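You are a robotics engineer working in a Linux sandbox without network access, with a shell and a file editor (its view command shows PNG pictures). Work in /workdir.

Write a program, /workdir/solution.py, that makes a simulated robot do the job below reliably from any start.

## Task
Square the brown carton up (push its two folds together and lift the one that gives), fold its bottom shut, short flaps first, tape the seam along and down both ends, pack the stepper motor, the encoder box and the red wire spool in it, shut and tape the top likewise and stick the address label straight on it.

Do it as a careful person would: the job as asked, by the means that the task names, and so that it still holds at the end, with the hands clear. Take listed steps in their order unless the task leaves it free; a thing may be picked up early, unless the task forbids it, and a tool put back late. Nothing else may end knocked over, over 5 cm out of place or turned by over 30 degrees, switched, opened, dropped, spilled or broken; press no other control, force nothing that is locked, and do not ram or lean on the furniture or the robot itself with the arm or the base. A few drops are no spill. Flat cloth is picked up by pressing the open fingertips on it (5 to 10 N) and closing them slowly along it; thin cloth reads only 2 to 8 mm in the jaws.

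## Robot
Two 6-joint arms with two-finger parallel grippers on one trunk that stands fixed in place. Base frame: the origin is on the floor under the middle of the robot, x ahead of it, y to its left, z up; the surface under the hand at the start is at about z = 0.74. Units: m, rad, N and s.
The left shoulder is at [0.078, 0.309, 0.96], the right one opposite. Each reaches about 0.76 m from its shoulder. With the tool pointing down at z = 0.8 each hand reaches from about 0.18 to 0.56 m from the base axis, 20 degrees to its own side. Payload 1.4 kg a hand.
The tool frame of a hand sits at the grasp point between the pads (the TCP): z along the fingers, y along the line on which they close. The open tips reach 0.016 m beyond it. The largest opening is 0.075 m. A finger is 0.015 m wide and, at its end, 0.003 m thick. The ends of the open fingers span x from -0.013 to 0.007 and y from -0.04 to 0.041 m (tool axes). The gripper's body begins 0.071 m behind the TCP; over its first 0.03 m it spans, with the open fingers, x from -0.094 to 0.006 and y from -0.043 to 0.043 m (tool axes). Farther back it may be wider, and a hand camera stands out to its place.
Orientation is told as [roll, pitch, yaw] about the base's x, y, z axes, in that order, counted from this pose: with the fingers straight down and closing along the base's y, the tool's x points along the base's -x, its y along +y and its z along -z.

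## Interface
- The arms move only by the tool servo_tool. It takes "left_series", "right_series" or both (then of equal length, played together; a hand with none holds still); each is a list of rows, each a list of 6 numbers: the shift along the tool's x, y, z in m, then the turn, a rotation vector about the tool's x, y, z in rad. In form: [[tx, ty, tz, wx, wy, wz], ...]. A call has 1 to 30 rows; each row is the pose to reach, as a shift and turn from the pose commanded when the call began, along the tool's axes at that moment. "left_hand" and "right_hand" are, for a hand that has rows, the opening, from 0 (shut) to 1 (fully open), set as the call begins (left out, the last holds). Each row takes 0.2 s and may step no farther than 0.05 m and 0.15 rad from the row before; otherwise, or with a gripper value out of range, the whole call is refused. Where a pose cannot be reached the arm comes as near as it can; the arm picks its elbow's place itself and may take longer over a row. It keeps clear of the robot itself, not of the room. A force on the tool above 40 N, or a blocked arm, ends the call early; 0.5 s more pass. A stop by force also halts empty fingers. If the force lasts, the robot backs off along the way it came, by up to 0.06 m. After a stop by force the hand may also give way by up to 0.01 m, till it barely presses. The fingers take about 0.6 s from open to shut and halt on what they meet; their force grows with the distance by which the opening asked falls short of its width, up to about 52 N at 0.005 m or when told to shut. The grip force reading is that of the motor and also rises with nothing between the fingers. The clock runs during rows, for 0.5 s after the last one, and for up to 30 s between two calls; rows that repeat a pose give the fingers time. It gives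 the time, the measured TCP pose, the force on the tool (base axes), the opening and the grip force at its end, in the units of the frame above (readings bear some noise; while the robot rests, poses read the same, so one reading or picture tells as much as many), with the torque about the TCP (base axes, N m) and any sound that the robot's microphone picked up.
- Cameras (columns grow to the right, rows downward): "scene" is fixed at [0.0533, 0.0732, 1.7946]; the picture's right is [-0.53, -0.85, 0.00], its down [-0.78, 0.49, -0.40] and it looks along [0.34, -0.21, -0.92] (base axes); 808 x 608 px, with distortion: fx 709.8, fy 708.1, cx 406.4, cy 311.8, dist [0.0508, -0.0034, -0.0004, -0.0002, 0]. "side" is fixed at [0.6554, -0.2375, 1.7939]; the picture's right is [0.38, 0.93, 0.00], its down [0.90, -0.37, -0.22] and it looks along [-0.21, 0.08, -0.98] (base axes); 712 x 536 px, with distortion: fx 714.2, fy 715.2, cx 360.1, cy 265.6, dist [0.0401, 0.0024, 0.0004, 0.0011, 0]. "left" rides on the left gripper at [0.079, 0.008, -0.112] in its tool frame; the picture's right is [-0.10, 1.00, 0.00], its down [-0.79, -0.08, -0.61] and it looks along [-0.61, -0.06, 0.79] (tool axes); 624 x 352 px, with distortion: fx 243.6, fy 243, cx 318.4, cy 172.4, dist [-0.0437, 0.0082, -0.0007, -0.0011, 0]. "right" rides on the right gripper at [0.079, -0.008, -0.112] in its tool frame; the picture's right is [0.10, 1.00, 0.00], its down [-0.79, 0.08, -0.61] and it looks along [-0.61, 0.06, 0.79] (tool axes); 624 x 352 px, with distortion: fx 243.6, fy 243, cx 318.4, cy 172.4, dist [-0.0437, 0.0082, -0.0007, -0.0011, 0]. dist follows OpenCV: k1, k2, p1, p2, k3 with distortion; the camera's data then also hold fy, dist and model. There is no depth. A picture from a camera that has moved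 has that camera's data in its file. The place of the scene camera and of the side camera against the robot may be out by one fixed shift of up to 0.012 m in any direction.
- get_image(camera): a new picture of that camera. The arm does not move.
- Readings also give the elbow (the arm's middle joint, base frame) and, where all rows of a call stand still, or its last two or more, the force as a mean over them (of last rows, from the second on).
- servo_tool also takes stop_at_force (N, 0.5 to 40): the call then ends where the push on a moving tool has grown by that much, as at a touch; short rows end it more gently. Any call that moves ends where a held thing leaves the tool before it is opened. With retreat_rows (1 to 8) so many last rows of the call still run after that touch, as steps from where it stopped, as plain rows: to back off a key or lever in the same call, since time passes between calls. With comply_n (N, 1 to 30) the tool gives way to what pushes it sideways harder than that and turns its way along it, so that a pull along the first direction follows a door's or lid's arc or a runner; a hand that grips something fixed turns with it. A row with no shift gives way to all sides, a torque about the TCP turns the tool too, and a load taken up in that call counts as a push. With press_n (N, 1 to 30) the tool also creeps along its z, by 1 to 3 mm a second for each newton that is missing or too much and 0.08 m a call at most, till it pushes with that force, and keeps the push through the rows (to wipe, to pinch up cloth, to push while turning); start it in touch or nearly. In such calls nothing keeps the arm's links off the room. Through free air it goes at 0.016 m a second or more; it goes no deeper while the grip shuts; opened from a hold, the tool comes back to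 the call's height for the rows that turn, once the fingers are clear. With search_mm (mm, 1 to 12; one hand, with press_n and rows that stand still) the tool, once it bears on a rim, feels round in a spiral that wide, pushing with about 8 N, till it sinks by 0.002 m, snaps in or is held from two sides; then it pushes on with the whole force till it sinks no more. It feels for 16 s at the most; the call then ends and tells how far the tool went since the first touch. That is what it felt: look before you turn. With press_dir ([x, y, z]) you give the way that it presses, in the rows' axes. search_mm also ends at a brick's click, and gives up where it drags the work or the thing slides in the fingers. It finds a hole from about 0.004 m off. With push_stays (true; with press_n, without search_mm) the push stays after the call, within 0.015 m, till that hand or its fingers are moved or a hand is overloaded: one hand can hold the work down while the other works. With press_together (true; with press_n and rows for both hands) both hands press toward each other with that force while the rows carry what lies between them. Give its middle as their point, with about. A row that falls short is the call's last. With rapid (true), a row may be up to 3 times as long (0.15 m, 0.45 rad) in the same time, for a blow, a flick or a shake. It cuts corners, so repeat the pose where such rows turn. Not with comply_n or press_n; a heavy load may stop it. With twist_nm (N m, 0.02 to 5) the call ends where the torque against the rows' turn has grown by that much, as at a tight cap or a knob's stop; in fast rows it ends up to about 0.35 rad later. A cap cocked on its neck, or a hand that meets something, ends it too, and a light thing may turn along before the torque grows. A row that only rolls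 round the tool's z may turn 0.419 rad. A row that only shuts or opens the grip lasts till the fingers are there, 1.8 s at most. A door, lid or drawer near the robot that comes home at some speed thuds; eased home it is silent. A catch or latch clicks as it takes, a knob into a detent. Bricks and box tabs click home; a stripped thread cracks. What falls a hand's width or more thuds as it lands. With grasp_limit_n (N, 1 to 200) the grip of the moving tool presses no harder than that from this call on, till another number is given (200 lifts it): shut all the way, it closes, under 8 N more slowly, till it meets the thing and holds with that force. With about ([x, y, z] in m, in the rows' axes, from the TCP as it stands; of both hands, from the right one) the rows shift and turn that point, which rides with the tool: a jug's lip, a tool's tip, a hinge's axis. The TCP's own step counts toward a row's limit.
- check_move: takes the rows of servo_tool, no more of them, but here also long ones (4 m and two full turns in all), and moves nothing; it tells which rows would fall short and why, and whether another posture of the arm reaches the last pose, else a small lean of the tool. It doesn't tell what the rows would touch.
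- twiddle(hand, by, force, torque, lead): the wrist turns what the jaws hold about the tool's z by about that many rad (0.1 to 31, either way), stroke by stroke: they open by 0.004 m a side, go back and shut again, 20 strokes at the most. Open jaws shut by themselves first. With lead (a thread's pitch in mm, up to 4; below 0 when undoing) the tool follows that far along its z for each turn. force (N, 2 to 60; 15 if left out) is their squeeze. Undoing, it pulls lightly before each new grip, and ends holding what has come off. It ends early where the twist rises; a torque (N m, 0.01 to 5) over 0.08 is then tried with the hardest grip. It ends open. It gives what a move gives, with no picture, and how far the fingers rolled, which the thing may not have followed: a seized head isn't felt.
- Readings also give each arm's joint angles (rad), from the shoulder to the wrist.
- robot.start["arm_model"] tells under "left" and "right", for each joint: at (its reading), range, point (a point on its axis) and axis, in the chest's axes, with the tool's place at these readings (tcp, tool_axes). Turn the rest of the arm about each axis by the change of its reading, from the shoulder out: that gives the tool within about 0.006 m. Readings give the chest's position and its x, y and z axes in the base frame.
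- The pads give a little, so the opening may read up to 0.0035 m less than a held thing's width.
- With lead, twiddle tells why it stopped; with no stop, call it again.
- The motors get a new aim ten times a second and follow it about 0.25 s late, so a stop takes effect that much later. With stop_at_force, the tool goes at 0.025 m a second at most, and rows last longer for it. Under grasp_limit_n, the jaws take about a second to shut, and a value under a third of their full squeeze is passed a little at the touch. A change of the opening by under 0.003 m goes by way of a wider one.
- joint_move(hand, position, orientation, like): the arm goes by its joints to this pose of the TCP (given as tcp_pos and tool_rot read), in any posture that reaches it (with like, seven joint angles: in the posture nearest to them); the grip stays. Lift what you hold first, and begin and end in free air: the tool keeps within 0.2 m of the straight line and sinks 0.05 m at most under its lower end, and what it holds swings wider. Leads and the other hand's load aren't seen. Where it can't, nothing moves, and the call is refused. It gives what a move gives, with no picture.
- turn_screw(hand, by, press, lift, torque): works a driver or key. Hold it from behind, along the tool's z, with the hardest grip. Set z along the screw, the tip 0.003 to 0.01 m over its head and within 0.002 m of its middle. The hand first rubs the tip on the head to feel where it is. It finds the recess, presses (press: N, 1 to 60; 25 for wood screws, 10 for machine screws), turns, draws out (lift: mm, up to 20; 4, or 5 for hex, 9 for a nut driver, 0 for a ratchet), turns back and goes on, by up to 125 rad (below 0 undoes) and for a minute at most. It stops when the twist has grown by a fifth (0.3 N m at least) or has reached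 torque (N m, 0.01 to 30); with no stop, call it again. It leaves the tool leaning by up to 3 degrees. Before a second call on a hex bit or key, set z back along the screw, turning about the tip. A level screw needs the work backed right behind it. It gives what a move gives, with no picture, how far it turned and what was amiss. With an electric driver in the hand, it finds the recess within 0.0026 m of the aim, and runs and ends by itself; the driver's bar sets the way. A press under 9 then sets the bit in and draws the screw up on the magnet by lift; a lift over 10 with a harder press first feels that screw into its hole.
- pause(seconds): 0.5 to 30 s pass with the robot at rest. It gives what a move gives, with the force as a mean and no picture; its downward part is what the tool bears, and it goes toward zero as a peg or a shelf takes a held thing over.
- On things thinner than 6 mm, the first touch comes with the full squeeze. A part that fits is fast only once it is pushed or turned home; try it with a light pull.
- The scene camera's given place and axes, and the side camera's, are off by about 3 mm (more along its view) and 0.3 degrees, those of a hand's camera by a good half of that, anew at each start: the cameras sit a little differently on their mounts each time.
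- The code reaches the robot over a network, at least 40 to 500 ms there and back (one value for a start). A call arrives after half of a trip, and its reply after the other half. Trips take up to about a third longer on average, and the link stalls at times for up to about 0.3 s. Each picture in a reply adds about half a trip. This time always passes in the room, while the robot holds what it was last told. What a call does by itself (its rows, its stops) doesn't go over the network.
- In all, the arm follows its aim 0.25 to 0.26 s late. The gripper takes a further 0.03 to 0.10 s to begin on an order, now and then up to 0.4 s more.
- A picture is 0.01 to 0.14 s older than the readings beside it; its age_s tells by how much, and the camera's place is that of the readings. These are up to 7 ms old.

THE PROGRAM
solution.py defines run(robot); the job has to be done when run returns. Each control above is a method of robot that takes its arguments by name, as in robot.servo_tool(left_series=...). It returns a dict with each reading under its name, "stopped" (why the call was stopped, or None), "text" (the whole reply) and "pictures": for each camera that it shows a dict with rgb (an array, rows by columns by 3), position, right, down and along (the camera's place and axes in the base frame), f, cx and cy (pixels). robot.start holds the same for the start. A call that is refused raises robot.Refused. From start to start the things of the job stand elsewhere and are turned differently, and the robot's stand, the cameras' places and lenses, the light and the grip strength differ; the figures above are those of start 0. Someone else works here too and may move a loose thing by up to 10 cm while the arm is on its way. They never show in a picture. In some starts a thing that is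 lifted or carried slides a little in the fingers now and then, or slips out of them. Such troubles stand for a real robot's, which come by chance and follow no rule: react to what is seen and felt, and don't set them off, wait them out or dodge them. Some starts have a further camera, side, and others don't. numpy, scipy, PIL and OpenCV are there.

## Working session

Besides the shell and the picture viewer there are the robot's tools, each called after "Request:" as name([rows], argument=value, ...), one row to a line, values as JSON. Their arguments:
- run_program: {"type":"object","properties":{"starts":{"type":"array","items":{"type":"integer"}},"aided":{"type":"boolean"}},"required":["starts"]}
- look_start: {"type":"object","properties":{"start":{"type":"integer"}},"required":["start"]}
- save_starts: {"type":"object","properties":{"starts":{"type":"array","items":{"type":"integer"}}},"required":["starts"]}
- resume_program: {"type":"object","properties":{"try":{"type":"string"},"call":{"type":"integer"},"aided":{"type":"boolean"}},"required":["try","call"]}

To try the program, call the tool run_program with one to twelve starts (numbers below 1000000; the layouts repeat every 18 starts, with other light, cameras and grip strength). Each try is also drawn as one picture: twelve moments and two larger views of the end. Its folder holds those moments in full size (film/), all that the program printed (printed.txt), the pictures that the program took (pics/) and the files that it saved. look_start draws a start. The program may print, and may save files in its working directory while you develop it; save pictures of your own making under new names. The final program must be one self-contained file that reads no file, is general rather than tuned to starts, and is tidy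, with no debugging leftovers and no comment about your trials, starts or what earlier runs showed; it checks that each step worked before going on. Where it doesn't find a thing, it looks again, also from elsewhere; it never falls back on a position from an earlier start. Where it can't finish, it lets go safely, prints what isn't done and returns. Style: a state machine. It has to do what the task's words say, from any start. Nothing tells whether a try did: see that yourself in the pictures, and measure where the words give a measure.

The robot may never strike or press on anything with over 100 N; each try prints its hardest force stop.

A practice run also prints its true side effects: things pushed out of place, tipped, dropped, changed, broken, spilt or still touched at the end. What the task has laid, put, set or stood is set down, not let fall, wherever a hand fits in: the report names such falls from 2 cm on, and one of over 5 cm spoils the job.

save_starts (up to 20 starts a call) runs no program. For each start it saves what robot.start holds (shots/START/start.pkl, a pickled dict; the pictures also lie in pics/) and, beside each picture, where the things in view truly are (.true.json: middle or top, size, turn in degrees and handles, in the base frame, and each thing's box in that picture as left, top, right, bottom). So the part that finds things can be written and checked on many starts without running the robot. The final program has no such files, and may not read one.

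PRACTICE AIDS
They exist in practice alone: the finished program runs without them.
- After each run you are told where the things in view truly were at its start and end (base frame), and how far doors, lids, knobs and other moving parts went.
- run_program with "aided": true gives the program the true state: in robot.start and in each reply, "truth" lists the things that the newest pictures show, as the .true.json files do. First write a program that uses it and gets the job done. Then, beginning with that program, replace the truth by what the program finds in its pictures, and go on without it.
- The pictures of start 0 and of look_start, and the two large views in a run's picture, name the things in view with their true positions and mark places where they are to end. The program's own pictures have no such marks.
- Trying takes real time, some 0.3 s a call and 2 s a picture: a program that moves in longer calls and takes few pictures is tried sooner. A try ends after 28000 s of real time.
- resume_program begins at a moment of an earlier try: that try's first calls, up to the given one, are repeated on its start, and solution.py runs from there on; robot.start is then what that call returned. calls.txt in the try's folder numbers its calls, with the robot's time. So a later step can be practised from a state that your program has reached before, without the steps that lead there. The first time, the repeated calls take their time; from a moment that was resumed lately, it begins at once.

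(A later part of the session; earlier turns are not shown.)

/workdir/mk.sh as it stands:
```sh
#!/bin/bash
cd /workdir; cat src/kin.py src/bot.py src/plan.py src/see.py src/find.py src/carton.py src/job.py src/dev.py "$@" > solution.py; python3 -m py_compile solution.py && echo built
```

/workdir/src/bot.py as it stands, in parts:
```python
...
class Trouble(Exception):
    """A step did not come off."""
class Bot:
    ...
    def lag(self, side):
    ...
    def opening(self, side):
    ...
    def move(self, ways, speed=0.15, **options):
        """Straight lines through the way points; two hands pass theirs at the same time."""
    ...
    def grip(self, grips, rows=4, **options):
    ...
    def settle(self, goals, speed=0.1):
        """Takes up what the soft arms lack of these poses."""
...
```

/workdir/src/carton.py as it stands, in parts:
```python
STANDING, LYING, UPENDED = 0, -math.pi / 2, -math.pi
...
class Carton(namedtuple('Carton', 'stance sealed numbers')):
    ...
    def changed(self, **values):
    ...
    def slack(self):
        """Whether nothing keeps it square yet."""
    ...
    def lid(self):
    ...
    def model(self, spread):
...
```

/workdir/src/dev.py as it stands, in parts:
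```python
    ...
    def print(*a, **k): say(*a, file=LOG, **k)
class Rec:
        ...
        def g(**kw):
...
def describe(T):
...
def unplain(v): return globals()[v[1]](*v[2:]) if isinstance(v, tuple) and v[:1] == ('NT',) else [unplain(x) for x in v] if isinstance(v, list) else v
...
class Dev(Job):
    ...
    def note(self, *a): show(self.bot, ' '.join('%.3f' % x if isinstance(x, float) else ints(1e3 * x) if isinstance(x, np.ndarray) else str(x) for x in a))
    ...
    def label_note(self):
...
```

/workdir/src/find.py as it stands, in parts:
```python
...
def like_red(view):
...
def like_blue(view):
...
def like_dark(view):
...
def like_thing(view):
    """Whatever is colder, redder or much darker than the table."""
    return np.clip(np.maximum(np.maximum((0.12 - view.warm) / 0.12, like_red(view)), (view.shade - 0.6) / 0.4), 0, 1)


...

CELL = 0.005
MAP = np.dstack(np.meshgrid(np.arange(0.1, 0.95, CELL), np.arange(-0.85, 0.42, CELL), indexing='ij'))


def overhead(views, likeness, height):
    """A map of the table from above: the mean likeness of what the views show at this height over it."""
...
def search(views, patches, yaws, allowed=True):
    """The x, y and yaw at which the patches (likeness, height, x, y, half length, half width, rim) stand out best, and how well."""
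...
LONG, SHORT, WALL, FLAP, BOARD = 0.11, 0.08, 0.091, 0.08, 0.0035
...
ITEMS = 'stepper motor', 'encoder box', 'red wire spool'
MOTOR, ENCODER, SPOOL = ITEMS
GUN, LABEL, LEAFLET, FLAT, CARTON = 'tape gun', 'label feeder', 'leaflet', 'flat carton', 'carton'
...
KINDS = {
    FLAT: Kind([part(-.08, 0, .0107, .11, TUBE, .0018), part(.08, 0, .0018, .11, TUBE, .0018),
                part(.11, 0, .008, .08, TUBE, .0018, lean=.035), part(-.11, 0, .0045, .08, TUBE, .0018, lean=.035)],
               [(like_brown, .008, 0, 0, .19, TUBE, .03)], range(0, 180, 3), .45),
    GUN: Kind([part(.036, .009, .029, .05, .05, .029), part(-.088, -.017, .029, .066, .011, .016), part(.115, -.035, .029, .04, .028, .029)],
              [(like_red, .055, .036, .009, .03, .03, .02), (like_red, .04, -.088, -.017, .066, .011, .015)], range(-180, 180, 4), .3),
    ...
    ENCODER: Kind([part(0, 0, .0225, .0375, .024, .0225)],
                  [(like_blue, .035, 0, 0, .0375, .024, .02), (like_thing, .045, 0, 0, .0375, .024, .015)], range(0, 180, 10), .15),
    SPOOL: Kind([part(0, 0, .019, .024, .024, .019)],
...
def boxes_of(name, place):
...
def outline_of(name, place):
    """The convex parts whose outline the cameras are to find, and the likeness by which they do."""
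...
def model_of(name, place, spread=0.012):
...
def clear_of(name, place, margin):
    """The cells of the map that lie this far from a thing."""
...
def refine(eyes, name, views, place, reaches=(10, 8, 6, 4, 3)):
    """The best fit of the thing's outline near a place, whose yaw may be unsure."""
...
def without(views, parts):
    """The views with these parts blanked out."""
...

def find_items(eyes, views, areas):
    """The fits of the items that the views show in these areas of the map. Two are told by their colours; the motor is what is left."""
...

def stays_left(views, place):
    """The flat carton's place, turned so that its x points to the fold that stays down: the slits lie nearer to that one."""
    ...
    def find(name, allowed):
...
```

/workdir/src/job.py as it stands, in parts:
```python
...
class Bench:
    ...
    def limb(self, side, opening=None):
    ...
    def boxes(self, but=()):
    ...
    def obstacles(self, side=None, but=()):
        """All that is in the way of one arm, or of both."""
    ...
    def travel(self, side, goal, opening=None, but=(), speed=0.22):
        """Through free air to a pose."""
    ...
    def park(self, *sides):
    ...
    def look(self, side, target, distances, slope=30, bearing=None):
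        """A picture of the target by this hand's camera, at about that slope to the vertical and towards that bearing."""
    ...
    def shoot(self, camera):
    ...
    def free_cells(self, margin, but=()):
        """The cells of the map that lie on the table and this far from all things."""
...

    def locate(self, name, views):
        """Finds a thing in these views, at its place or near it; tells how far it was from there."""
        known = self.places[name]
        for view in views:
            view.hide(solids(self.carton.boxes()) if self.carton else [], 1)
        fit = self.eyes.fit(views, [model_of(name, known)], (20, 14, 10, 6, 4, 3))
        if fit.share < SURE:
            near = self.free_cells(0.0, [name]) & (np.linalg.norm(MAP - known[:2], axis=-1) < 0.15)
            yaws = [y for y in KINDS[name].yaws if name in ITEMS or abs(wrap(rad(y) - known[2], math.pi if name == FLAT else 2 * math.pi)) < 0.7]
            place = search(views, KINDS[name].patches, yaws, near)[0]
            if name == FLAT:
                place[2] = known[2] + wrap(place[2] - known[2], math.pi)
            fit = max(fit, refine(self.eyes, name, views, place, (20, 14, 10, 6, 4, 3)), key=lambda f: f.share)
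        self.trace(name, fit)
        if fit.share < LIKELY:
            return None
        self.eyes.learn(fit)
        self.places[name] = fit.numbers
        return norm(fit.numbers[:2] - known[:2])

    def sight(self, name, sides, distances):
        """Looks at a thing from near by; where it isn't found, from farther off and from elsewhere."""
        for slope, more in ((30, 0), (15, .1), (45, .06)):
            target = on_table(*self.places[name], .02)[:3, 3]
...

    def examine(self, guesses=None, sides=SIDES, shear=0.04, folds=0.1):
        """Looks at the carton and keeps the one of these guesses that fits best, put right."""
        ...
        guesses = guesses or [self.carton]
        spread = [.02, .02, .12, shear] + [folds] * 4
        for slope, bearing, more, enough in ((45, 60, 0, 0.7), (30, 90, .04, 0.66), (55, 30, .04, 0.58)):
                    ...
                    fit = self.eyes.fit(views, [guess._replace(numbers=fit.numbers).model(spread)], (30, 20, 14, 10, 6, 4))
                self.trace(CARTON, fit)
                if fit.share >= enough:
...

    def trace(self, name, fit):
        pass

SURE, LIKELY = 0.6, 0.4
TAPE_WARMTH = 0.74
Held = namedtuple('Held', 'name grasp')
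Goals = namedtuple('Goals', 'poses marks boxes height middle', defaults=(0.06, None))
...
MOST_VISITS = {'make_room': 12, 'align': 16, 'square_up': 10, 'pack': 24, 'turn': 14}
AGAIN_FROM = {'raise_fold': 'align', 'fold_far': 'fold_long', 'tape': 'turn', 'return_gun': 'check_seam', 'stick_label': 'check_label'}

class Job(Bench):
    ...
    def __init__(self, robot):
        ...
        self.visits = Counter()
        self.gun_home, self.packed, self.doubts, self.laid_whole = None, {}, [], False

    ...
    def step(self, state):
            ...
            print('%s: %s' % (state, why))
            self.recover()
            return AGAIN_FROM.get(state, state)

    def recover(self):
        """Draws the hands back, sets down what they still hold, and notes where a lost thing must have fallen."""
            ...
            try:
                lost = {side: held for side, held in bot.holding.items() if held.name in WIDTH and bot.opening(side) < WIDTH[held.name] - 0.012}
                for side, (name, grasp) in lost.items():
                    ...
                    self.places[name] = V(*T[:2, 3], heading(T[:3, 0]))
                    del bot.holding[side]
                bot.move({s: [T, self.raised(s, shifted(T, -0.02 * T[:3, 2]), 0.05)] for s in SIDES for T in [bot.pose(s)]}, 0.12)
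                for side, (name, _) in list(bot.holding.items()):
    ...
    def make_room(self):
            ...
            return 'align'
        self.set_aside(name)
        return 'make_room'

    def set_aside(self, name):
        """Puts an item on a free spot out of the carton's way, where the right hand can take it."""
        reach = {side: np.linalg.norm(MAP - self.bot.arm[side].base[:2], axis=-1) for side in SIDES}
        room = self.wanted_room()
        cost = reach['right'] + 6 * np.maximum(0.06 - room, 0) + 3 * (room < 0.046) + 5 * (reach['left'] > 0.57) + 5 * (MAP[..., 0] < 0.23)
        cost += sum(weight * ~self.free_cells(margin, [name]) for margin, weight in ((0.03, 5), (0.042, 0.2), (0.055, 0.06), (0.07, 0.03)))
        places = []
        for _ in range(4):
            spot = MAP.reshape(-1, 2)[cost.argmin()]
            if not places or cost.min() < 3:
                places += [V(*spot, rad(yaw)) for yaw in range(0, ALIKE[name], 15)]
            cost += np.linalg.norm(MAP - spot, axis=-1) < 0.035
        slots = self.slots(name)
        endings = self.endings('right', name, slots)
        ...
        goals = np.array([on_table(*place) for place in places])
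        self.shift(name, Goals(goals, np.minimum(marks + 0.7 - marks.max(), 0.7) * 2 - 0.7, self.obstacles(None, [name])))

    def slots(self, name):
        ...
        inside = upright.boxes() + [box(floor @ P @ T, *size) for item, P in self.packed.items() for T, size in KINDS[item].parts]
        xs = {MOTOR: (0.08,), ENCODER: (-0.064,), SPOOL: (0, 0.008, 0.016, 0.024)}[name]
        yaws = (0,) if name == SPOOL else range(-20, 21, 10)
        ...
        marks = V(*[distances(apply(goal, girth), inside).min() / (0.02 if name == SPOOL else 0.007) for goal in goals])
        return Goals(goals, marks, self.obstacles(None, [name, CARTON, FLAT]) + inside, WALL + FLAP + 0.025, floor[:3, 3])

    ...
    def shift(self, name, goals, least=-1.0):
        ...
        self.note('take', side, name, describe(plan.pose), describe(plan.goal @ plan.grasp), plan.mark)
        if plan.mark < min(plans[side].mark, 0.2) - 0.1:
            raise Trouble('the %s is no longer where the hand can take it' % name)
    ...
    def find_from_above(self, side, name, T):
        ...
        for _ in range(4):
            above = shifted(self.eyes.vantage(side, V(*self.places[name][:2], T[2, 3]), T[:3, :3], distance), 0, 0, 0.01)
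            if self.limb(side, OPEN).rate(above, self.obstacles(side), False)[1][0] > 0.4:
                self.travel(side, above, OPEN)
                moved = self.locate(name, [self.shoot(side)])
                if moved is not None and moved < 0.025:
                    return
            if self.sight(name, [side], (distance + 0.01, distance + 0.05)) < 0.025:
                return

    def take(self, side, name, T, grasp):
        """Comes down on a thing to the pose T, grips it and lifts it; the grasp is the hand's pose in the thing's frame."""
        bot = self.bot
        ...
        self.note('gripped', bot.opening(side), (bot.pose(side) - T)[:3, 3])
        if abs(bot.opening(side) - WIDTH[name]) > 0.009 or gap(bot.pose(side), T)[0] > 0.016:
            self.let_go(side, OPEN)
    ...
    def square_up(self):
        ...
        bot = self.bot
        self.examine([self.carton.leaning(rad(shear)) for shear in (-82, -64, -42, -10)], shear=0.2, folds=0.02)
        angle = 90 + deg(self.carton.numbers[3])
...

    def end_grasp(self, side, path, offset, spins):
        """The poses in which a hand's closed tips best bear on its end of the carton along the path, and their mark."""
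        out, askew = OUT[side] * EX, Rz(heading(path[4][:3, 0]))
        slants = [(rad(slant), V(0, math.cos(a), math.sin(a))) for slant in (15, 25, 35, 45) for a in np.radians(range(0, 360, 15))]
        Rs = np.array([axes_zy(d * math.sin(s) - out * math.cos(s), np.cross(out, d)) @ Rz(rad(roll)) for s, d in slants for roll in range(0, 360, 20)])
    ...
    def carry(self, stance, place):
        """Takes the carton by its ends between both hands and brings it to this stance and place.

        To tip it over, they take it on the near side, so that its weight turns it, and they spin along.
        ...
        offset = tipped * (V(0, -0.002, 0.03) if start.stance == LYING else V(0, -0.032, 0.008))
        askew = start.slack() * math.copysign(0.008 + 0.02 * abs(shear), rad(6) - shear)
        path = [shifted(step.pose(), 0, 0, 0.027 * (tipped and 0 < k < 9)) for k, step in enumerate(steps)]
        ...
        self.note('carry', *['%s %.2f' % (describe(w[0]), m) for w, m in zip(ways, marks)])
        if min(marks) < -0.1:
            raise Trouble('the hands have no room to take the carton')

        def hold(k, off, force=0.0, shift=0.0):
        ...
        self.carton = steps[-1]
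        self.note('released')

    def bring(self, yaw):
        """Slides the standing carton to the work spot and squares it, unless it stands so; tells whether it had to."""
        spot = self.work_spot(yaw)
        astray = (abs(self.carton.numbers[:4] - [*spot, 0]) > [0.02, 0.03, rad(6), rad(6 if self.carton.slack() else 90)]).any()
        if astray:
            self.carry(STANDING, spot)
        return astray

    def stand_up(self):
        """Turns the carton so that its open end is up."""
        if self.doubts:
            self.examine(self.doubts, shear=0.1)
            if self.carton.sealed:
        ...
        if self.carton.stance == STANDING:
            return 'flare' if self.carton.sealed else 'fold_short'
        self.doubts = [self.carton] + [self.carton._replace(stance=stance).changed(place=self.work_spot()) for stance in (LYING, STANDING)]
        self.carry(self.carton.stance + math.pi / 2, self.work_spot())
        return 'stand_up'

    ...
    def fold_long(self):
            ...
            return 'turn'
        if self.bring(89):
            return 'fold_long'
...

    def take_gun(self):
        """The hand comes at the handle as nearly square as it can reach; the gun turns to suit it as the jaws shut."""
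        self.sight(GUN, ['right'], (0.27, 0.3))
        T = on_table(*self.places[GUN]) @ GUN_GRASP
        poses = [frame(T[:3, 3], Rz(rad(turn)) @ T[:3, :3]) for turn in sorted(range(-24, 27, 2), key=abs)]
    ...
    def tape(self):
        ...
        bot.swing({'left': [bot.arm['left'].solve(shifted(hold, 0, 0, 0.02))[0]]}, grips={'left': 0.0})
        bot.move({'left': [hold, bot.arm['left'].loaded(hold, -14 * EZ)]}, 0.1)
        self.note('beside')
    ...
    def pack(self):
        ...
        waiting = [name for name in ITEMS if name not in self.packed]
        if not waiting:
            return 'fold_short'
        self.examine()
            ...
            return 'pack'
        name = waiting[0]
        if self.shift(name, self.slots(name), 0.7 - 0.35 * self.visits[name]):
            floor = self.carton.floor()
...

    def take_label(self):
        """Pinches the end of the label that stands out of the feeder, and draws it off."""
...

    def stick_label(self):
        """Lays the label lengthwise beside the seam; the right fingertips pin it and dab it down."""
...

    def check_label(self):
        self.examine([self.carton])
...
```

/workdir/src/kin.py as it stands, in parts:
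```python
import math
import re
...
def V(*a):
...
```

```bash
cd /workdir && sed -i 's/^import math$/import copy\nimport math/' src/kin.py && cat >> tools/base.py <<'E'
def restore(r,n):
    """a Dev job in the state of the last mark before call n of replay r"""
    j=Dev(r); s=[s for s in r.d['saves'] if s[0]<=n][-1]
    d,(j.bot.flaws,hold),j.bot.sent,j.bot.now,j.eyes.errors,j.eyes.doubt,j.eyes.cast=pickle.loads(s[2])
    j.__dict__.update({k:unplain(v) for k,v in d.items()}); j.bot.holding={k:Held(*v) for k,v in hold.items()}; r.bot,r.eyes=j.bot,j.eyes; r.n=n; r.fresh={}
    return j
def slope_of(view,p):
    ray=V(*p[:2],TABLE+.02)-view.pose[:3,3]; return deg(math.acos(-ray[2]/norm(ray)))
E
cat > tools/i1.py <<'E'
exec(open('/workdir/tools/base.py').read())
rng=np.random.default_rng(0); out=[]
for run,st in [(49,0),(49,1),(49,2),(49,4),(48,10),(48,3),(48,5),(44,8),(36,12),(36,11),(35,7)]:
    r=Replay(run,st)
    for k,(n,cam,tag) in enumerate(r.d['pics']):
        if tag not in('make_room','pack') or cam!='left': continue
        try: j=restore(r,n)
        except Exception as e: continue
        v=r.view(k); T={m:v.truth[m] for m in ITEMS if m in v.truth}
        P={m:V(*t['centre'][:2],rad(t['yaw'])) for m,t in T.items() if t['centre'][1]>-.03 or not j.carton}
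        vs=without([v],solids(j.boxes(ITEMS)))
        free=j.free_cells(0.0,ITEMS)
        fits=find_items(j.eyes,vs,{m:free&(np.linalg.norm(MAP-p[:2]-rng.uniform(-.06,.06,2),axis=-1)<.16) for m,p in P.items()})
        o=''
        for m,p in P.items():
            uv,dep=v.project(V(*p[:2],TABLE+.03)[None]); vis=sample(vs[0].hidden,uv[None])[0,0]==0
            f=fits.get(m); e=f and norm(f.numbers[:2]-p[:2])
            if vis or f: o+=' |%s %s%d° '%(m[:3],'' if vis else 'H',slope_of(v,p))+('%.2f %.2f %s%d'%(f.slack['score'],f.share,'BAD' if e>.016 else '',1e3*e) if f else 'NONE')
        if o: print(run,st,k,o)
E
time python3 tools/i1.py
```

```text
49 0 10  |ste H48° 0.27 0.32 BAD19 |enc 34° 0.54 0.96 4 |red 15° 0.19 1.00 6
49 0 11  |ste H27° 0.36 0.09 BAD154 |enc 24° 0.60 0.96 10 |red 31° 0.25 0.74 9
49 0 48  |enc 27° 0.44 0.97 10
49 0 52  |ste 55° 0.39 0.08 BAD34 |red 55° 0.38 0.72 10
49 0 53  |ste 41° 0.46 0.53 9 |red 36° 0.27 0.69 10
49 0 54  |ste 32° 0.54 0.59 10 |red 25° 0.18 0.65 11
49 0 55  |ste 50° 0.54 0.62 12 |red 61° 0.43 0.48 10
49 0 56  |ste 29° 0.55 0.76 10 |red 38° 0.28 0.63 10
49 0 57  |ste 16° 0.62 0.69 BAD100 |red 21° 0.19 0.50 BAD113
49 0 58  |ste 40° 0.50 0.75 11 |red H49° 0.35 0.12 BAD37
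49 1 10  |ste H23° 0.19 0.26 BAD166 |enc 32° 0.37 0.79 3 |red 13° 0.19 0.98 5
49 1 11  |ste H8° 0.32 0.10 BAD81 |enc 38° 0.47 0.44 BAD21 |red H24° 0.09 0.14 BAD89
49 1 44  |ste 21° 0.55 0.70 BAD80 |enc 34° 0.40 0.33 BAD67 |red 14° 0.15 1.00 6
49 1 45  |enc H31° 0.15 0.03 BAD62
49 1 49  |ste 38° NONE |enc 51° 0.51 0.89 7
49 1 50  |ste 17° 0.56 0.91 5 |enc 34° 0.56 0.77 8
49 1 62  |ste 14° 0.80 0.77 6
49 1 63  |ste 26° 0.65 0.71 5
49 2 10  |enc H26° 0.24 0.30 BAD134 |red 16° 0.11 0.11 BAD97
49 2 11  |ste 44° 0.51 0.48 11 |enc 28° 0.56 0.90 4
49 4 10  |red 15° 0.18 1.00 5
49 4 11  |ste H65° 0.32 0.50 12 |enc H40° 0.39 0.46 BAD21 |red 36° 0.21 0.62 5
49 4 12  |enc 31° 0.45 0.39 BAD20 |red 30° 0.19 0.79 2
49 4 13  |ste H67° 0.29 0.50 10 |enc 39° 0.58 1.00 4
48 10 47  |enc 51° 0.53 0.35 BAD21 |red H66° 0.40 0.09 BAD25
48 10 48  |red 45° 0.35 0.21 BAD16
48 3 10  |ste H22° 0.15 0.11 BAD189 |enc H25° 0.23 0.32 BAD102 |red 14° 0.08 0.13 BAD121
48 5 10  |red 44° 0.30 0.17 BAD18
44 8 10  |ste 29° 0.58 0.68 6 |enc 43° 0.41 0.76 7 |red H49° 0.32 0.10 BAD42
real	0m23.437s
user	0m23.006s
sys	0m1.064s
```

```bash
cd /workdir && cat > tools/i2.py <<'E'
exec(open('/workdir/tools/base.py').read())
ims=[]
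for a in sys.argv[1:]:
    run,st,k=map(int,a.split(',')); r=Replay(run,st); n=r.d['pics'][k][0]; j=restore(r,n); v=r.view(k)
    P={m:V(*t['centre'][:2],rad(t['yaw'])) for m,t in v.truth.items() if m in ITEMS}
    vs=without([v],solids(j.boxes(ITEMS))); free=j.free_cells(0.0,ITEMS)
    fits=find_items(j.eyes,vs,{m:free&(np.linalg.norm(MAP-p[:2],axis=-1)<.16) for m,p in P.items()})
    im=draw(vs[0],[])
    for m,p in P.items(): draw(v,outline_of(m,p),(0,255,0),im)
    for m,f in fits.items(): draw(v,outline_of(m,f.numbers),{MOTOR:(0,255,255),ENCODER:(255,255,0),SPOOL:(255,0,255)}[m],im)
    ims.append(label(im,a)[:250])
sheet(ims,3,.9)
E
python3 tools/i2.py 49,0,57 49,1,44 49,2,10 48,3,10 48,10,48 48,5,10 49,1,49 49,0,52 49,4,12
```

```text
(no output)
```

View /workdir/v/a.png

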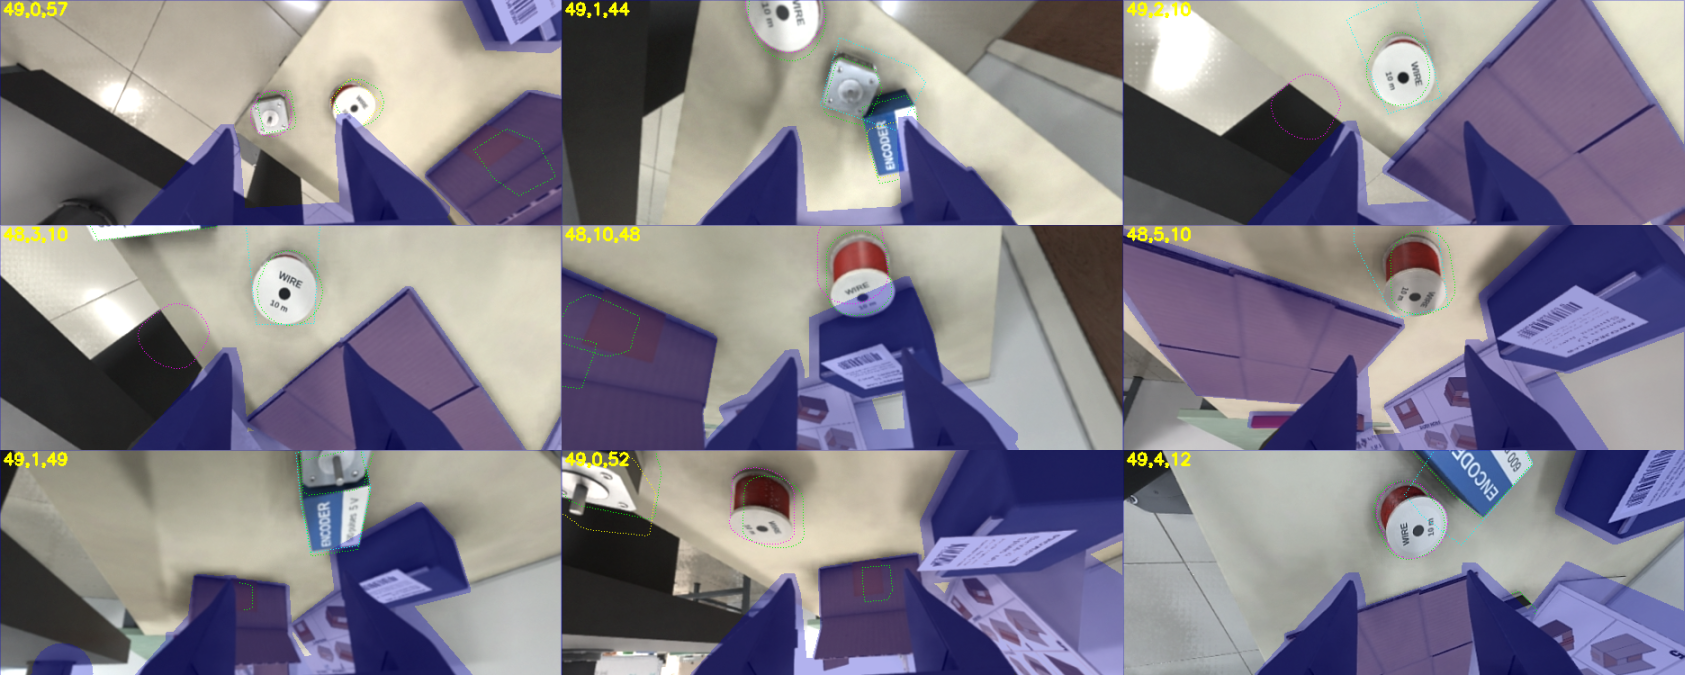

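```bash
cd /workdir && cat > tools/i3.py <<'E'
exec(open('/workdir/tools/base.py').read())
rows={m:[] for m in ITEMS}
for d in sorted(glob.glob('/workdir/runs/04[4-9]*')+glob.glob('/workdir/runs/03[5-7]*')):
    run,st=int(d.split('/')[-1][:3]),int(d.split('start')[-1])
    try: r=Replay(run,st)
    except Exception: continue
    for k,(n,cam,tag) in enumerate(r.d['pics']):
        if tag not in('survey','make_room','pack') or cam not in SIDES: continue
        try: j=restore(r,max(n,20))
        except Exception as e: continue
        if not j.places: continue
        v=r.view(k); fresh=r.d['log'][n]['fresh']
        for m in ITEMS:
            if m not in fresh or (j.carton and v.truth[m]['centre'][1]<-.03): continue
            t=v.truth[m]; p=V(*t['centre'][:2],rad(t['yaw']))
            if slope_of(v,p)>55 or norm(v.pose[:2,3]-p[:2])>.35: continue
            f=j.eyes.fit([v],[model_of(m,p)],(10,6,4,3))
            if f.share<.7: continue
            mask=cv2.erode(v.mask(outline_of(m,f.numbers)),np.ones((3,3)))>0; mask&=v.hidden==0
            if mask.sum()<300: continue
            top=cv2.erode(v.mask([drum(on_table(*f.numbers)@frame([0,0,2*KINDS[m].parts[0][1][2]]),.019,0)]),np.ones((3,3)))>0
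            neutral=abs(v.warm+.05)<.25
            rows[m].append([slope_of(v,p),(like_blue(v)[mask]>.5).mean(),(like_red(v)[mask]>.5).mean(),((v.shade>.9)&neutral)[mask].mean(),((v.shade<.05)&neutral)[mask].mean(),np.median(v.shade[top]),np.median(v.warm[top]),np.percentile(v.warm[mask],10)])
for m,a in rows.items():
    a=np.array(a); print(m,len(a),'slope blue red black white topshade topwarm warm10')
    for sel in (a[:,0]<22,a[:,0]>=22):
        if sel.any(): print(sel.sum()); print(np.percentile(a[sel],(0,10,50,90,100),axis=0).round(2))
E
time python3 tools/i3.py
```

```text
stepper motor 53 slope blue red black white topshade topwarm warm10
22
[[ 4.44  0.    0.    0.    0.18 -0.37 -0.1  -0.12]
 [12.56  0.    0.    0.    0.28 -0.29 -0.09 -0.1 ]
 [14.65  0.    0.    0.    0.86 -0.17 -0.08 -0.09]
 [17.66  0.    0.    0.04  0.92  0.08 -0.05 -0.06]
 [21.98  0.    0.    0.05  0.98  0.12  0.03  0.03]]
31
[[22.03  0.    0.    0.04  0.     nan   nan -0.12]
 [23.93  0.    0.    0.05  0.01   nan   nan -0.11]
 [29.16  0.    0.    0.12  0.29   nan   nan -0.1 ]
 [46.33  0.    0.    0.26  0.69   nan   nan -0.03]
 [48.56  0.    0.    0.59  0.81   nan   nan  0.03]]
encoder box 61 slope blue red black white topshade topwarm warm10
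21
[[ 7.54  0.    0.    0.    0.34 -0.12 -0.44 -0.94]
 [ 7.64  0.    0.    0.    0.34 -0.09 -0.42 -0.94]
 [12.33  0.19  0.    0.    0.47  0.07 -0.3  -0.7 ]
 [17.02  0.47  0.    0.    0.97  0.25 -0.04 -0.04]
 [20.68  0.47  0.    0.01  0.99  0.26 -0.04 -0.04]]
40
[[24.44  0.01  0.    0.    0.     nan   nan -1.31]
 [25.71  0.23  0.    0.    0.17   nan   nan -1.01]
 [30.07  0.45  0.    0.    0.29   nan   nan -0.88]
 [40.1   0.63  0.    0.02  0.54   nan   nan -0.65]
 [51.73  0.85  0.    0.03  0.9    nan   nan -0.01]]
red wire spool 60 slope blue red black white topshade topwarm warm10
38
[[ 2.79  0.    0.    0.    0.63 -0.34 -0.03 -0.04]
 [ 4.91  0.    0.    0.    0.77 -0.25 -0.02 -0.04]
 [14.7   0.    0.    0.    0.86 -0.19  0.   -0.01]
 [19.68  0.    0.05  0.03  0.94 -0.08  0.01 -0.  ]
 [19.84  0.    0.06  0.05  0.95 -0.    0.02  0.  ]]
22
[[23.52  0.    0.    0.    0.58 -0.22  0.   -0.02]
 [23.57  0.    0.03  0.    0.63 -0.18  0.01 -0.  ]
 [29.14  0.    0.16  0.01  0.67 -0.14  0.01  0.  ]
 [34.85  0.    0.2   0.02  0.82 -0.1   0.06  0.05]
 [37.94  0.    0.21  0.02  0.83  0.01  0.07  0.06]]
numpy/_core/fromnumeric.py:3860: RuntimeWarning: Mean of empty slice.
  return _methods._mean(a, axis=axis, dtype=dtype,
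numpy/_core/_methods.py:144: RuntimeWarning: invalid value encountered in divide
  ret = ret.dtype.type(ret / rcount)
numpy/_core/_methods.py:144: RuntimeWarning: invalid value encountered in scalar divide
  ret = ret.dtype.type(ret / rcount)

real	0m41.664s
user	0m41.179s
sys	0m5.586s
```

```bash
cd /workdir && python3 - <<'E'
import pickle,glob,re
for r in sorted(glob.glob('runs/04[3-9]*')):
    L=open(r+'/log.txt').read(); s=pickle.load(open(r+'/state.pkl','rb'))['log']
    for m in re.finditer(r'#(\d+) STOPPED in row (\d+) \((\w+) hand\): the held',L):
        n=int(m[1]); side=m[3]; st=re.findall(r'== #\d+ t=\d+ (\w+)',L[:m.start()])[-1]
        if st in('square_up',): continue
        print(r[5:],st,n,'row',m[2],[('%.3f'%s[k]['now'][side+'_finger_gap'],[round(x,3) for x in s[k]['now'][side+'_tcp_pos']]) for k in (n-1,n)], [l for l in s[n]['now']['text'].split('\n') if 'heard' in l])
E
grep -n "slip\|slid" runs/048_start*/printed.txt runs/049_start*/printed.txt | head -5; ls runs/049_start0 | head -20
```

```text
043_start3 pack 310 row 5 [('0.048', [0.385, 0.08, 0.783]), ('0.011', [0.385, 0.075, 0.847])] []
043_start3 pack 311 row 1 [('0.011', [0.385, 0.075, 0.847]), ('0.000', [0.385, 0.076, 0.849])] []
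044_start10 make_room 30 row 5 [('0.042', [0.625, 0.006, 0.767]), ('0.007', [0.625, 0.005, 0.83])] []
044_start10 return_gun 180 row 3 [('0.000', [0.456, -0.538, 0.961]), ('0.000', [0.455, -0.545, 0.939])] []
048_start3 make_room 30 row 14 [('0.051', [0.342, 0.101, 0.839]), ('0.010', [0.283, 0.057, 0.831])] []
049_start0 pack 272 row 7 [('0.042', [0.248, 0.196, 0.837]), ('0.007', [0.302, 0.153, 0.975])] []
calls.txt
film
film.png
log.txt
pics
printed.txt
solution.py
state.pkl
```

```bash
cd /workdir && python3 - <<'E'
def sub(s,a,b):
    assert s.count(a)==1,(s.count(a),a[:70]); return s.replace(a,b)
def between(s,a,b,new):
    i=s.index(a); j=s.index(b,i); return s[:i]+new+s[j:]
s=open('src/find.py').read()
s=sub(s,'''like_red(view)), (view.shade - 0.6) / 0.4), 0, 1)''','''like_red(view)), (view.shade - 0.6) / 0.4 * (view.warm < 0.35)), 0, 1)''')
s=sub(s,'''[(like_blue, .035, 0, 0, .0375, .024, .02), (like_thing, .045, 0, 0, .0375, .024, .015)], range(0, 180, 10), .15)''','''[(like_blue, .035, 0, 0, .0375, .024, .02)] * 2 + [(like_thing, .045, 0, 0, .0375, .024, .015)], range(0, 180, 10), .12)''')
s=between(s,'def find_items(','def stays_left(','''def item_within(views, parts):
    """Which item the colours within this outline tell, if any."""
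    shares = [np.c_[like_blue(v)[inside], like_red(v)[inside], like_dark(v)[inside]] for v in views for inside in [v.mask(parts) > v.hidden]]
    blue, red, dark = np.concatenate(shares + [np.zeros((50, 3))]).mean(0)
    return ENCODER if blue > 0.13 else SPOOL if red > 0.025 else MOTOR if dark > 0.04 else None


def find_items(eyes, views, areas):
    """The fits of those items that the views show in their areas of the map."""
    fits, free = {}, True
    for name in sorted(areas, key=(ENCODER, SPOOL, MOTOR).index):
        area = areas[name] & free
        for _ in range(3):
            place, score = search(views, KINDS[name].patches, KINDS[name].yaws, area)
            if score < KINDS[name].least:
                break
            fit = refine(eyes, name, views, place, (16, 12, 8, 6, 4, 3))
            parts = outline_of(name, fit.numbers)
            if fit.share > LIKELY and item_within(views, parts) == name:
                fits[name], free, views = fit, free & clear_of(name, fit.numbers, 0.012), without(views, parts)
                break
            area = area & clear_of(name, place, 0)
    return fits


''')
s=sub(s,"CELL = 0.005\n","CELL = 0.005\n# Shares of an outline that must lie on edges in the pictures.\nSURE, LIKELY = 0.6, 0.4\n")
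open('src/find.py','w').write(s)

s=open('src/job.py').read()
s=sub(s,"SURE, LIKELY = 0.6, 0.4\n","")
s=between(s,'    def locate(','    def sight(','''    def locate(self, name, views):
        """Finds a thing in these views, at its place or near it; tells how far it was from there."""
        known = self.places[name]
        views = without(views, solids(self.carton.boxes()) if self.carton else [])
        fit = self.eyes.fit(views, [model_of(name, known)], (20, 14, 10, 6, 4, 3))
        if fit.share < SURE:
            period = math.pi if name == FLAT else 2 * math.pi
            yaws = [yaw for yaw in KINDS[name].yaws if name == GUN or abs(wrap(rad(yaw) - known[2], period)) < 0.7]
            place = search(views, KINDS[name].patches, yaws, self.free_cells(0.0, [name]) & cells_near(known, 0.15))[0]
            place[2] = known[2] + wrap(place[2] - known[2], period)
            fit = max(fit, refine(self.eyes, name, views, place, (20, 14, 10, 6, 4, 3)), key=lambda f: f.share)
        return self.accept(name, fit)

    def accept(self, name, fit):
        """Takes a thing's place from a fit, if that is good enough; tells how far it is from the old one."""
        self.trace(name, fit)
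        if fit.share < LIKELY:
            return None
        self.eyes.learn(fit)
        known, self.places[name] = self.places[name], fit.numbers
        return norm(fit.numbers[:2] - known[:2])

''')
s=sub(s,'''    def examine(self, guesses=None, sides=SIDES, shear=0.04, folds=0.1):''','''    def sight_item(self, name):
        """Looks at an item and its neighbours from more and more sides, and ever farther round its place; tells if it was found."""
        target, views = on_table(*self.places[name], .02)[:3, 3], []
        for turn, distance in ((-50, .27), (50, .27), (0, .36), (120, .33), (-120, .33)):
            view = self.look('left', target, (distance, distance + .04), 30, heading(target - self.bot.arm['left'].base) + rad(turn))
            views += without([view], solids(self.boxes(ITEMS)))
            if len(views) > 1:
                areas = {item: self.free_cells(0.0, ITEMS) & cells_near(self.places[item], 0.075 * len(views)) for item in ITEMS if item in self.places}
                fits = find_items(self.eyes, views, areas)
                self.note('items', {n[:3]: round(f.share, 2) for n, f in fits.items()})
                self.places.update({item: fit.numbers for item, fit in fits.items() if fit.share > SURE})
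                if name in fits:
                    return self.accept(name, fits[name]) is not None
        return False

    def examine(self, guesses=None, sides=SIDES, folds=0.1):''')
s=between(s,'''        spread = [.02, .02, .12, shear]''','''                self.trace(CARTON, fit)''','''        spread = [.02, .02, .12, .2 if guesses[0].slack() else .05] + [folds] * 4

        def best(guesses):
            return max(((self.eyes.fit(views, [g.model(spread)], (30, 20, 14, 10, 6, 4)), g) for g in guesses), key=lambda pair: pair[0].share)
        for slope, bearing, more, enough in ((45, 60, 0, 0.7), (30, 90, .04, 0.66), (55, 30, .04, 0.58)):
            target = self.carton.pose()[:3, 3]
            views = [self.look(side, target, (.36 + more, .4 + more), slope, -OUT[side] * rad(bearing)) for side in sides]
            for shifts in ([(0, 0, 0)], [(x, y, 0) for x in (-.06, 0, .06) for y in (-.06, 0, .06)] + [(0, 0, .35), (0, 0, -.35)]):
                fit, guess = best([guess.changed(place=guess.numbers[:3] + shift) for guess in guesses for shift in shifts])
                if fit.share < 0.85:
                    rivals = [g.changed(place=fit.numbers[:3]) for g in guesses if g.stance == guess.stance and len(guesses) > 1]
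                    fit, guess = best([guess._replace(numbers=fit.numbers)] + rivals)
''')
s=sub(s,'''    def trace(self, name, fit):''','''    def fallen_in(self):
        """Where in the carton something lies that was not set down there, if anywhere."""
        floor = self.carton.floor()
        views = [self.look('left', floor[:3, 3], (.38, .42), 10, rad(bearing)) for bearing in (-90, 0)]
        views = without(views, solids([box(floor @ P @ T, *half + 0.006) for item, P in self.packed.items() for T, half in KINDS[item].parts]))
        inside = distances(np.dstack([MAP, np.full(MAP.shape[:2], TABLE)]), [box(floor, LONG, SHORT, 1)]) < -0.018
        place, score = search(views, [(like_thing, .03, 0, 0, .02, .02, 0)], [0], inside)
        self.note('inside', score, apply(inv(floor), V(*place[:2], TABLE)))
        return frame(apply(inv(floor), V(*place[:2], floor[2, 3]))) if score > 0.5 else None

    def trace(self, name, fit):''')
s=sub(s,"bot.opening(side) < WIDTH[held.name] - 0.012}","bot.opening(side) < 0.6 * WIDTH[held.name]}")
s=sub(s,'''        self.set_aside(name)
        return 'make_room'

    def set_aside(self, name):
        """Puts an item on a free spot out of the carton's way, where the right hand can take it."""
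''','''        if not self.sight_item(name):
            raise Trouble('the %s is not to be seen' % name)
        self.clear_away(name)
        return 'make_room'

    def clear_away(self, name):
        """Sets an item aside; where its neighbours leave the fingers no room, one of them instead."""
        loose = sorted((item for item in ITEMS if item in self.places), key=lambda item: norm((self.places[item] - self.places[name])[:2]))
        close = [item for item in loose if norm((self.places[item] - self.places[name])[:2]) < 0.1]
        if not any(self.set_aside(item, 0.35) for item in close):
            self.set_aside(name, -1)

    def set_aside(self, name, least):
        """Puts an item on a free spot out of the carton's way, where the right hand can take it."""
''')
s=sub(s,"((0.03, 5), (0.042, 0.2), (0.055, 0.06), (0.07, 0.03))","((0.03, 5), (0.042, 0.3), (0.055, 0.12), (0.07, 0.04))")
s=sub(s,"            cost += np.linalg.norm(MAP - spot, axis=-1) < 0.035\n","            cost += cells_near(spot, 0.035)\n")
s=sub(s,"        self.shift(name, Goals(goals, np.minimum(marks + 0.7 - marks.max(), 0.7) * 2 - 0.7, self.obstacles(None, [name])))","        return self.shift(name, Goals(goals, np.minimum(marks + 0.7 - marks.max(), 0.7) * 2 - 0.7, self.obstacles(None, [name])), least)")
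s=between(s,'''        xs = {MOTOR: (0.08,)''','''        return Goals(goals, marks, self.obstacles(None, [name, CARTON''','''        yaws, room = ((0,), 0.02) if name == SPOOL else (range(-20, 21, 10), 0.007)
        girth = drum(frame([0, 0, 0.025]), half[0], 0) if name == SPOOL else solid(frame([0, 0, 0.025]), *half[:2], 0)
        end, middle, options = LONG - half[0] - room - 0.002, (0, 0.008, 0.016, 0.024), []
        for xs in {MOTOR: ([end], [-end], middle), ENCODER: ([-end], [end], middle), SPOOL: (middle, [end], [-end])}[name]:
            goals = np.array([floor @ frame([x, y, 0], Rz(rad(yaw))) for x in xs for y in (0, -0.012, 0.012) for yaw in yaws])
            options.append((goals, V(*[distances(apply(goal, girth), inside).min() / room for goal in goals])))
        goals, marks = max(options, key=lambda option: min(option[1].max(), 0.5))
''')
s=sub(s,"        if plan.mark < min(plans[side].mark, 0.2) - 0.1:","        if plan.mark < min(plans[side].mark, 0.5) - 0.2:")
s=between(s,'''        for _ in range(4):
            above =''','''    def take(self''','''        above = shifted(self.eyes.vantage(side, V(*self.places[name][:2], T[2, 3]), T[:3, :3], distance), 0, 0, 0.01)
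        if self.limb(side, OPEN).rate(above, self.obstacles(side), False)[1][0] > 0.4:
            self.travel(side, above, OPEN)
            views = without([self.shoot(side)], solids([b for other, place in self.places.items() if other != name for b in boxes_of(other, place)]))
            fit = self.eyes.fit(views, [model_of(name, self.places[name], 0.006)], (14, 10, 6, 4, 3))
            if self.accept(name, fit) is None and not self.visits['doubt']:
                self.visits['doubt'] = 1
                raise Trouble('the %s is no longer where it was seen' % name)
        self.visits['doubt'] = 0

''')
s=sub(s,"if abs(bot.opening(side) - WIDTH[name]) > 0.009 or gap","if not 0.7 < bot.opening(side) / WIDTH[name] < 1.45 or gap")
s=sub(s,"(-82, -64, -42, -10)], shear=0.2, folds=0.02)","(-82, -64, -42, -10)], folds=0.02)")
s=sub(s,"self.examine(self.doubts, shear=0.1)","self.examine(self.doubts)")
s=sub(s,"def end_grasp(self, side, path, offset, spins):","def end_grasp(self, side, path, offset, spins):")
s=sub(s,"for slant in (15, 25, 35, 45) for a in","for slant in range(15, 46 if spins.any() else 66, 10) for a in")
s=sub(s,"askew = start.slack() * math.copysign(0.008 + 0.02 * abs(shear), rad(6) - shear)","askew = start.slack() * (0.008 - (0.02 if shear < 0 else 0.045) * shear)")
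s=sub(s,'''        if min(marks) < -0.1:
            raise Trouble('the hands have no room to take the carton')
''','''        if min(marks) < -0.1:
            return False
''')
s=sub(s,'''        self.note('released')
''','''        self.note('released')
        return True
''')
s=sub(s,'''and brings it to this stance and place.
''','''and brings it to this stance and place; tells if they had room for that.
''')
s=between(s,'''        spot = self.work_spot(yaw)
        astray''','''    def stand_up(''','''        spot = self.work_spot(yaw)
        leeway = V(0.016, 0.025, rad(4), rad(7 if self.carton.slack() else 90)) * (1 + 0.4 * self.visits['bring'])
        astray = (abs(self.carton.numbers[:4] - [*spot, rad(2)]) > leeway).any()
        self.visits['bring'] = astray * (self.visits['bring'] + 1)
        if astray and not self.carry(STANDING, spot):
            raise Trouble('the hands have no room to take the carton')
        return astray

''')
s=sub(s,'''        self.carry(self.carton.stance + math.pi / 2, self.work_spot())
''','''        if not any(self.carry(self.carton.stance + tip, self.work_spot()) for tip in (math.pi / 2, 0)):
            raise Trouble('the hands have no room to take the carton')
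''')
s=sub(s,"if self.bring(89):","if self.bring(88):")
s=sub(s,"[hold, bot.arm['left'].loaded(hold, -14 * EZ)]","[hold, bot.arm['left'].loaded(hold, -16 * EZ)]")
s=sub(s,'''        self.sight(GUN, ['right'], (0.27, 0.3))
        T = on_table''','''        self.sight_gun()
        T = on_table''')
s=sub(s,'''        self.sight(GUN, ['right'], (0.27, 0.3))
        off =''','''        self.sight_gun()
        off =''')
s=sub(s,'''    def take_gun(self):''','''    def sight_gun(self):
        """Where someone else has moved the tape gun, that is its place from now on."""
        before = self.places[GUN]
        if self.sight(GUN, ['right'], (0.27, 0.3)) > 0.04 and not self.gun_lost:
            self.gun_home = self.gun_home + self.places[GUN] - before
        self.gun_lost = False

    def take_gun(self):''')
s=sub(s,"                    del bot.holding[side]\n","                    self.gun_lost |= name == GUN\n                    del bot.holding[side]\n")
s=sub(s,"self.gun_home, self.packed, self.doubts, self.laid_whole = None, {}, [], False","self.gun_home, self.gun_lost, self.laid_whole = None, False, False\n        self.packed, self.doubts, self.label_side = {}, [], 1")
s=between(s,'''        name = waiting[0]
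''','''    def take_label(''','''        name, floor = waiting[0], self.carton.floor()
        if not self.sight_item(name):
            inside = self.fallen_in()
            if inside is None:
                raise Trouble('the %s is not to be seen' % name)
            self.packed[name] = inside
            del self.places[name]
        elif self.shift(name, self.slots(name), 0.7 - 0.35 * self.visits[name]):
            self.packed[name] = inv(floor) @ on_table(*self.places.pop(name), floor[2, 3] - TABLE)
        else:
            self.visits[name] += 1
            self.clear_away(name)
        return 'pack'

''')
s=sub(s,'''        if not waiting:
            return 'fold_short\'''','''        if not waiting:
            self.fallen_in()  # DEV
            return 'fold_short\'''')
s=between(s,'''    def stick_label(''','''    def check_label(''','''    def label_spot(self, side):
        return self.carton.lid() @ frame([0.025, 0.04 * side, 0])

    def on_label(self, xs, boxes):
        """The poses of the right fingertips, pressing with some force, in a posture that suits these places along the label."""
        spot, Rs = self.label_spot(self.label_side), orientations(range(0, 151, 15), (20, 35, 50), (0,))
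        marks = np.min([self.limb('right', 0).rate(tip_at(apply(spot, [x, 0, 0.003]), Rs), boxes)[1] for x in xs], 0)
        R = Rs[np.argmax(np.minimum(marks, 0.7) - 0.3 * Rs[:, 2, 2])]
        self.note('rub', describe(frame(R=R)), marks.max())
        return lambda x, y, z=0.0, force=0.0: self.bot.arm['right'].loaded(tip_at(apply(spot, [x, y, z + 0.003]), R), -force * EZ)

    def stick_label(self):
        """Lays the label lengthwise beside the seam, where the right fingertips pin it till the left ones are away."""
        bot, R = self.bot, Ry(rad(-17)) @ self.bot.holding['left'].grasp[:3, :3]
        ways = {side: [self.label_spot(side) @ frame([x, 0, z], R) for x, z in ((.03, .07), (.035, .035), (.046, .014), (.086, .014), (.11, .075))]
                for side in (-1, 1)}
        marks = {side: self.limb('left', 0).rate(way, self.obstacles(None, [LABEL]))[1].min() for side, way in ways.items()}
        self.label_side = max(marks, key=marks.get)
        way = ways[self.label_side]
        self.note('lay', describe(way[2]), *marks.values())
        self.travel('left', way[0], speed=0.14)
        bot.settle({'left': way[0]})
        self.label_note()
        tips = self.on_label([-0.025], self.obstacles() + [self.limb('left').body(bot.arm['left'].solve(way[2])[0])])
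        self.travel('right', tips(-0.06, 0, 0.05), 0.0)
        way = [shifted(T, bot.lag('left')) for T in way]
        bot.move({'left': way[1:3]}, 0.04, rest=1)
        self.label_note()
        bot.move({'right': [tips(-0.025, 0, 0.025), tips(-0.025, 0), tips(-0.025, 0, force=6)]}, 0.08, rest=1)
        self.label_note()
        del bot.holding['left']
        bot.grip({'left': 0.012})
        bot.move({'left': way[3:]}, 0.06)
        self.label_note()
        bot.move({'right': [tips(-0.025, 0), tips(-0.025, 0, 0.05)]}, 0.1)
        return 'press_label'

    def press_label(self):
        """Dabs the label down all over; rubbing would drag the carton along."""
        if 'left' in self.bot.holding:
            return 'stick_label'
        self.examine([self.carton])
        self.park('left')
        tips = self.on_label([-0.04, 0.04], self.obstacles())
        self.travel('right', tips(-0.02, 0, 0.04), 0.0)
        for x in (-0.02, 0, 0.02, 0.038, -0.038):
            dabs = [tips(x, y, z, force) for y in (0, -0.018, 0.018) for z, force in ((0.012, 0), (0, 0), (0, 5), (0, 0), (0.012, 0))]
            self.bot.move({'right': dabs}, 0.1)
            self.label_note()
        self.bot.move({'right': tips(-0.038, 0, 0.06)})
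        return 'check_label'

''')
s=sub(s,"'stick_label': 'check_label'}","'stick_label': 'press_label'}")
s=sub(s,'''        self.recover()
        print('Not done: the job''','''        self.recover()
        with suppress(Trouble):
            self.bot.grip({side: OPEN for side, held in self.bot.holding.items() if held.name == LABEL} or {'left': self.bot.opening('left')})
        print('Not done: the job''')
open('src/job.py','w').write(s)
s=open('src/find.py').read()
s=sub(s,'''def overhead(''','''def cells_near(place, radius):
    return np.linalg.norm(MAP - place[:2], axis=-1) < radius


def overhead(''')
open('src/find.py','w').write(s)
E
sed -i "s/'%.2f %.2f %s%d'%(f.slack\['score'\],f.share/'%.2f %s%d'%(f.share/" tools/i1.py; python3 tools/i1.py; cat tools/simx.py | cut -c1-200
```

```text
49 0 10  |enc 34° 0.96 4 |red 15° NONE
49 0 11  |enc 24° 0.96 10 |red 31° 0.74 9
49 0 48  |enc 27° 0.97 10
49 0 52  |ste 55° NONE |red 55° 0.70 10
49 0 53  |ste 41° 0.53 9 |red 36° 0.62 10
49 0 54  |ste 32° NONE |red 25° 0.65 11
49 0 55  |ste 50° 0.64 12 |red 61° 0.40 9
49 0 56  |ste 29° 0.74 11 |red 38° 0.63 10
49 0 57  |ste 16° NONE |red 21° 0.62 7
49 0 58  |ste 40° 0.69 10 |red H49° 0.78 8
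49 1 10  |enc 32° 0.45 BAD18 |red 13° NONE
49 1 11  |enc 38° 0.81 5
49 1 44  |ste 21° 0.78 7 |enc 34° 0.76 11 |red 14° NONE
49 1 49  |ste 38° NONE |enc 51° 0.89 7
49 1 50  |ste 17° NONE |enc 34° 0.77 8
49 1 62  |ste 14° 0.79 6
49 1 63  |ste 26° 0.74 5
49 2 10  |red 16° NONE
49 2 11  |ste 44° 0.48 11 |enc 28° 0.90 4
49 4 10  |red 15° NONE
49 4 11  |ste H65° 0.50 12 |enc H40° 0.46 BAD21 |red 36° 0.60 5
49 4 12  |enc 31° 0.60 6 |red 30° 0.56 6
49 4 13  |ste H67° 0.50 10 |enc 39° 1.00 4
48 10 47  |enc 51° 0.75 7 |red H66° 0.52 5
48 10 48  |red 45° 0.77 5
48 3 10  |ste H22° 0.50 BAD124 |red 14° NONE
48 5 10  |red 44° 0.48 8
44 8 10  |ste 29° NONE |enc 43° 0.76 7 |red H49° 0.55 6
def _ex(s,guesses=None,sides=SIDES,**k):
    for side in sides: s.look(side, s.carton.pose()[:3,3], (.36,.4), 45, -OUT[side]*rad(60))
Dev.examine=_ex
def _ex(s,guesses=None,sides=SIDES,**k):
    if guesses: s.carton=guesses[0] if len(guesses)<4 and guesses is not s.doubts else s.carton
    for side in sides: s.look(side, s.carton.pose()[:3,3], (.36,.4), 45, -OUT[side]*rad(60))
Dev.examine=_ex
Dev.roller_note=lambda s,*a:None
Dev.label_note=lambda s,*a:None
_take=Dev.take
def _t(s,side,name,*a): Sim.W=WIDTH[name]; return _take(s,side,name,*a)
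Dev.take=_t
Dev.stance_seen=lambda s:s.carton.stance
Dev.seam_taped=lambda s:True
Dev.check_label=lambda s:'tidy'
Bot.listen=lambda s:'rip'*5
```

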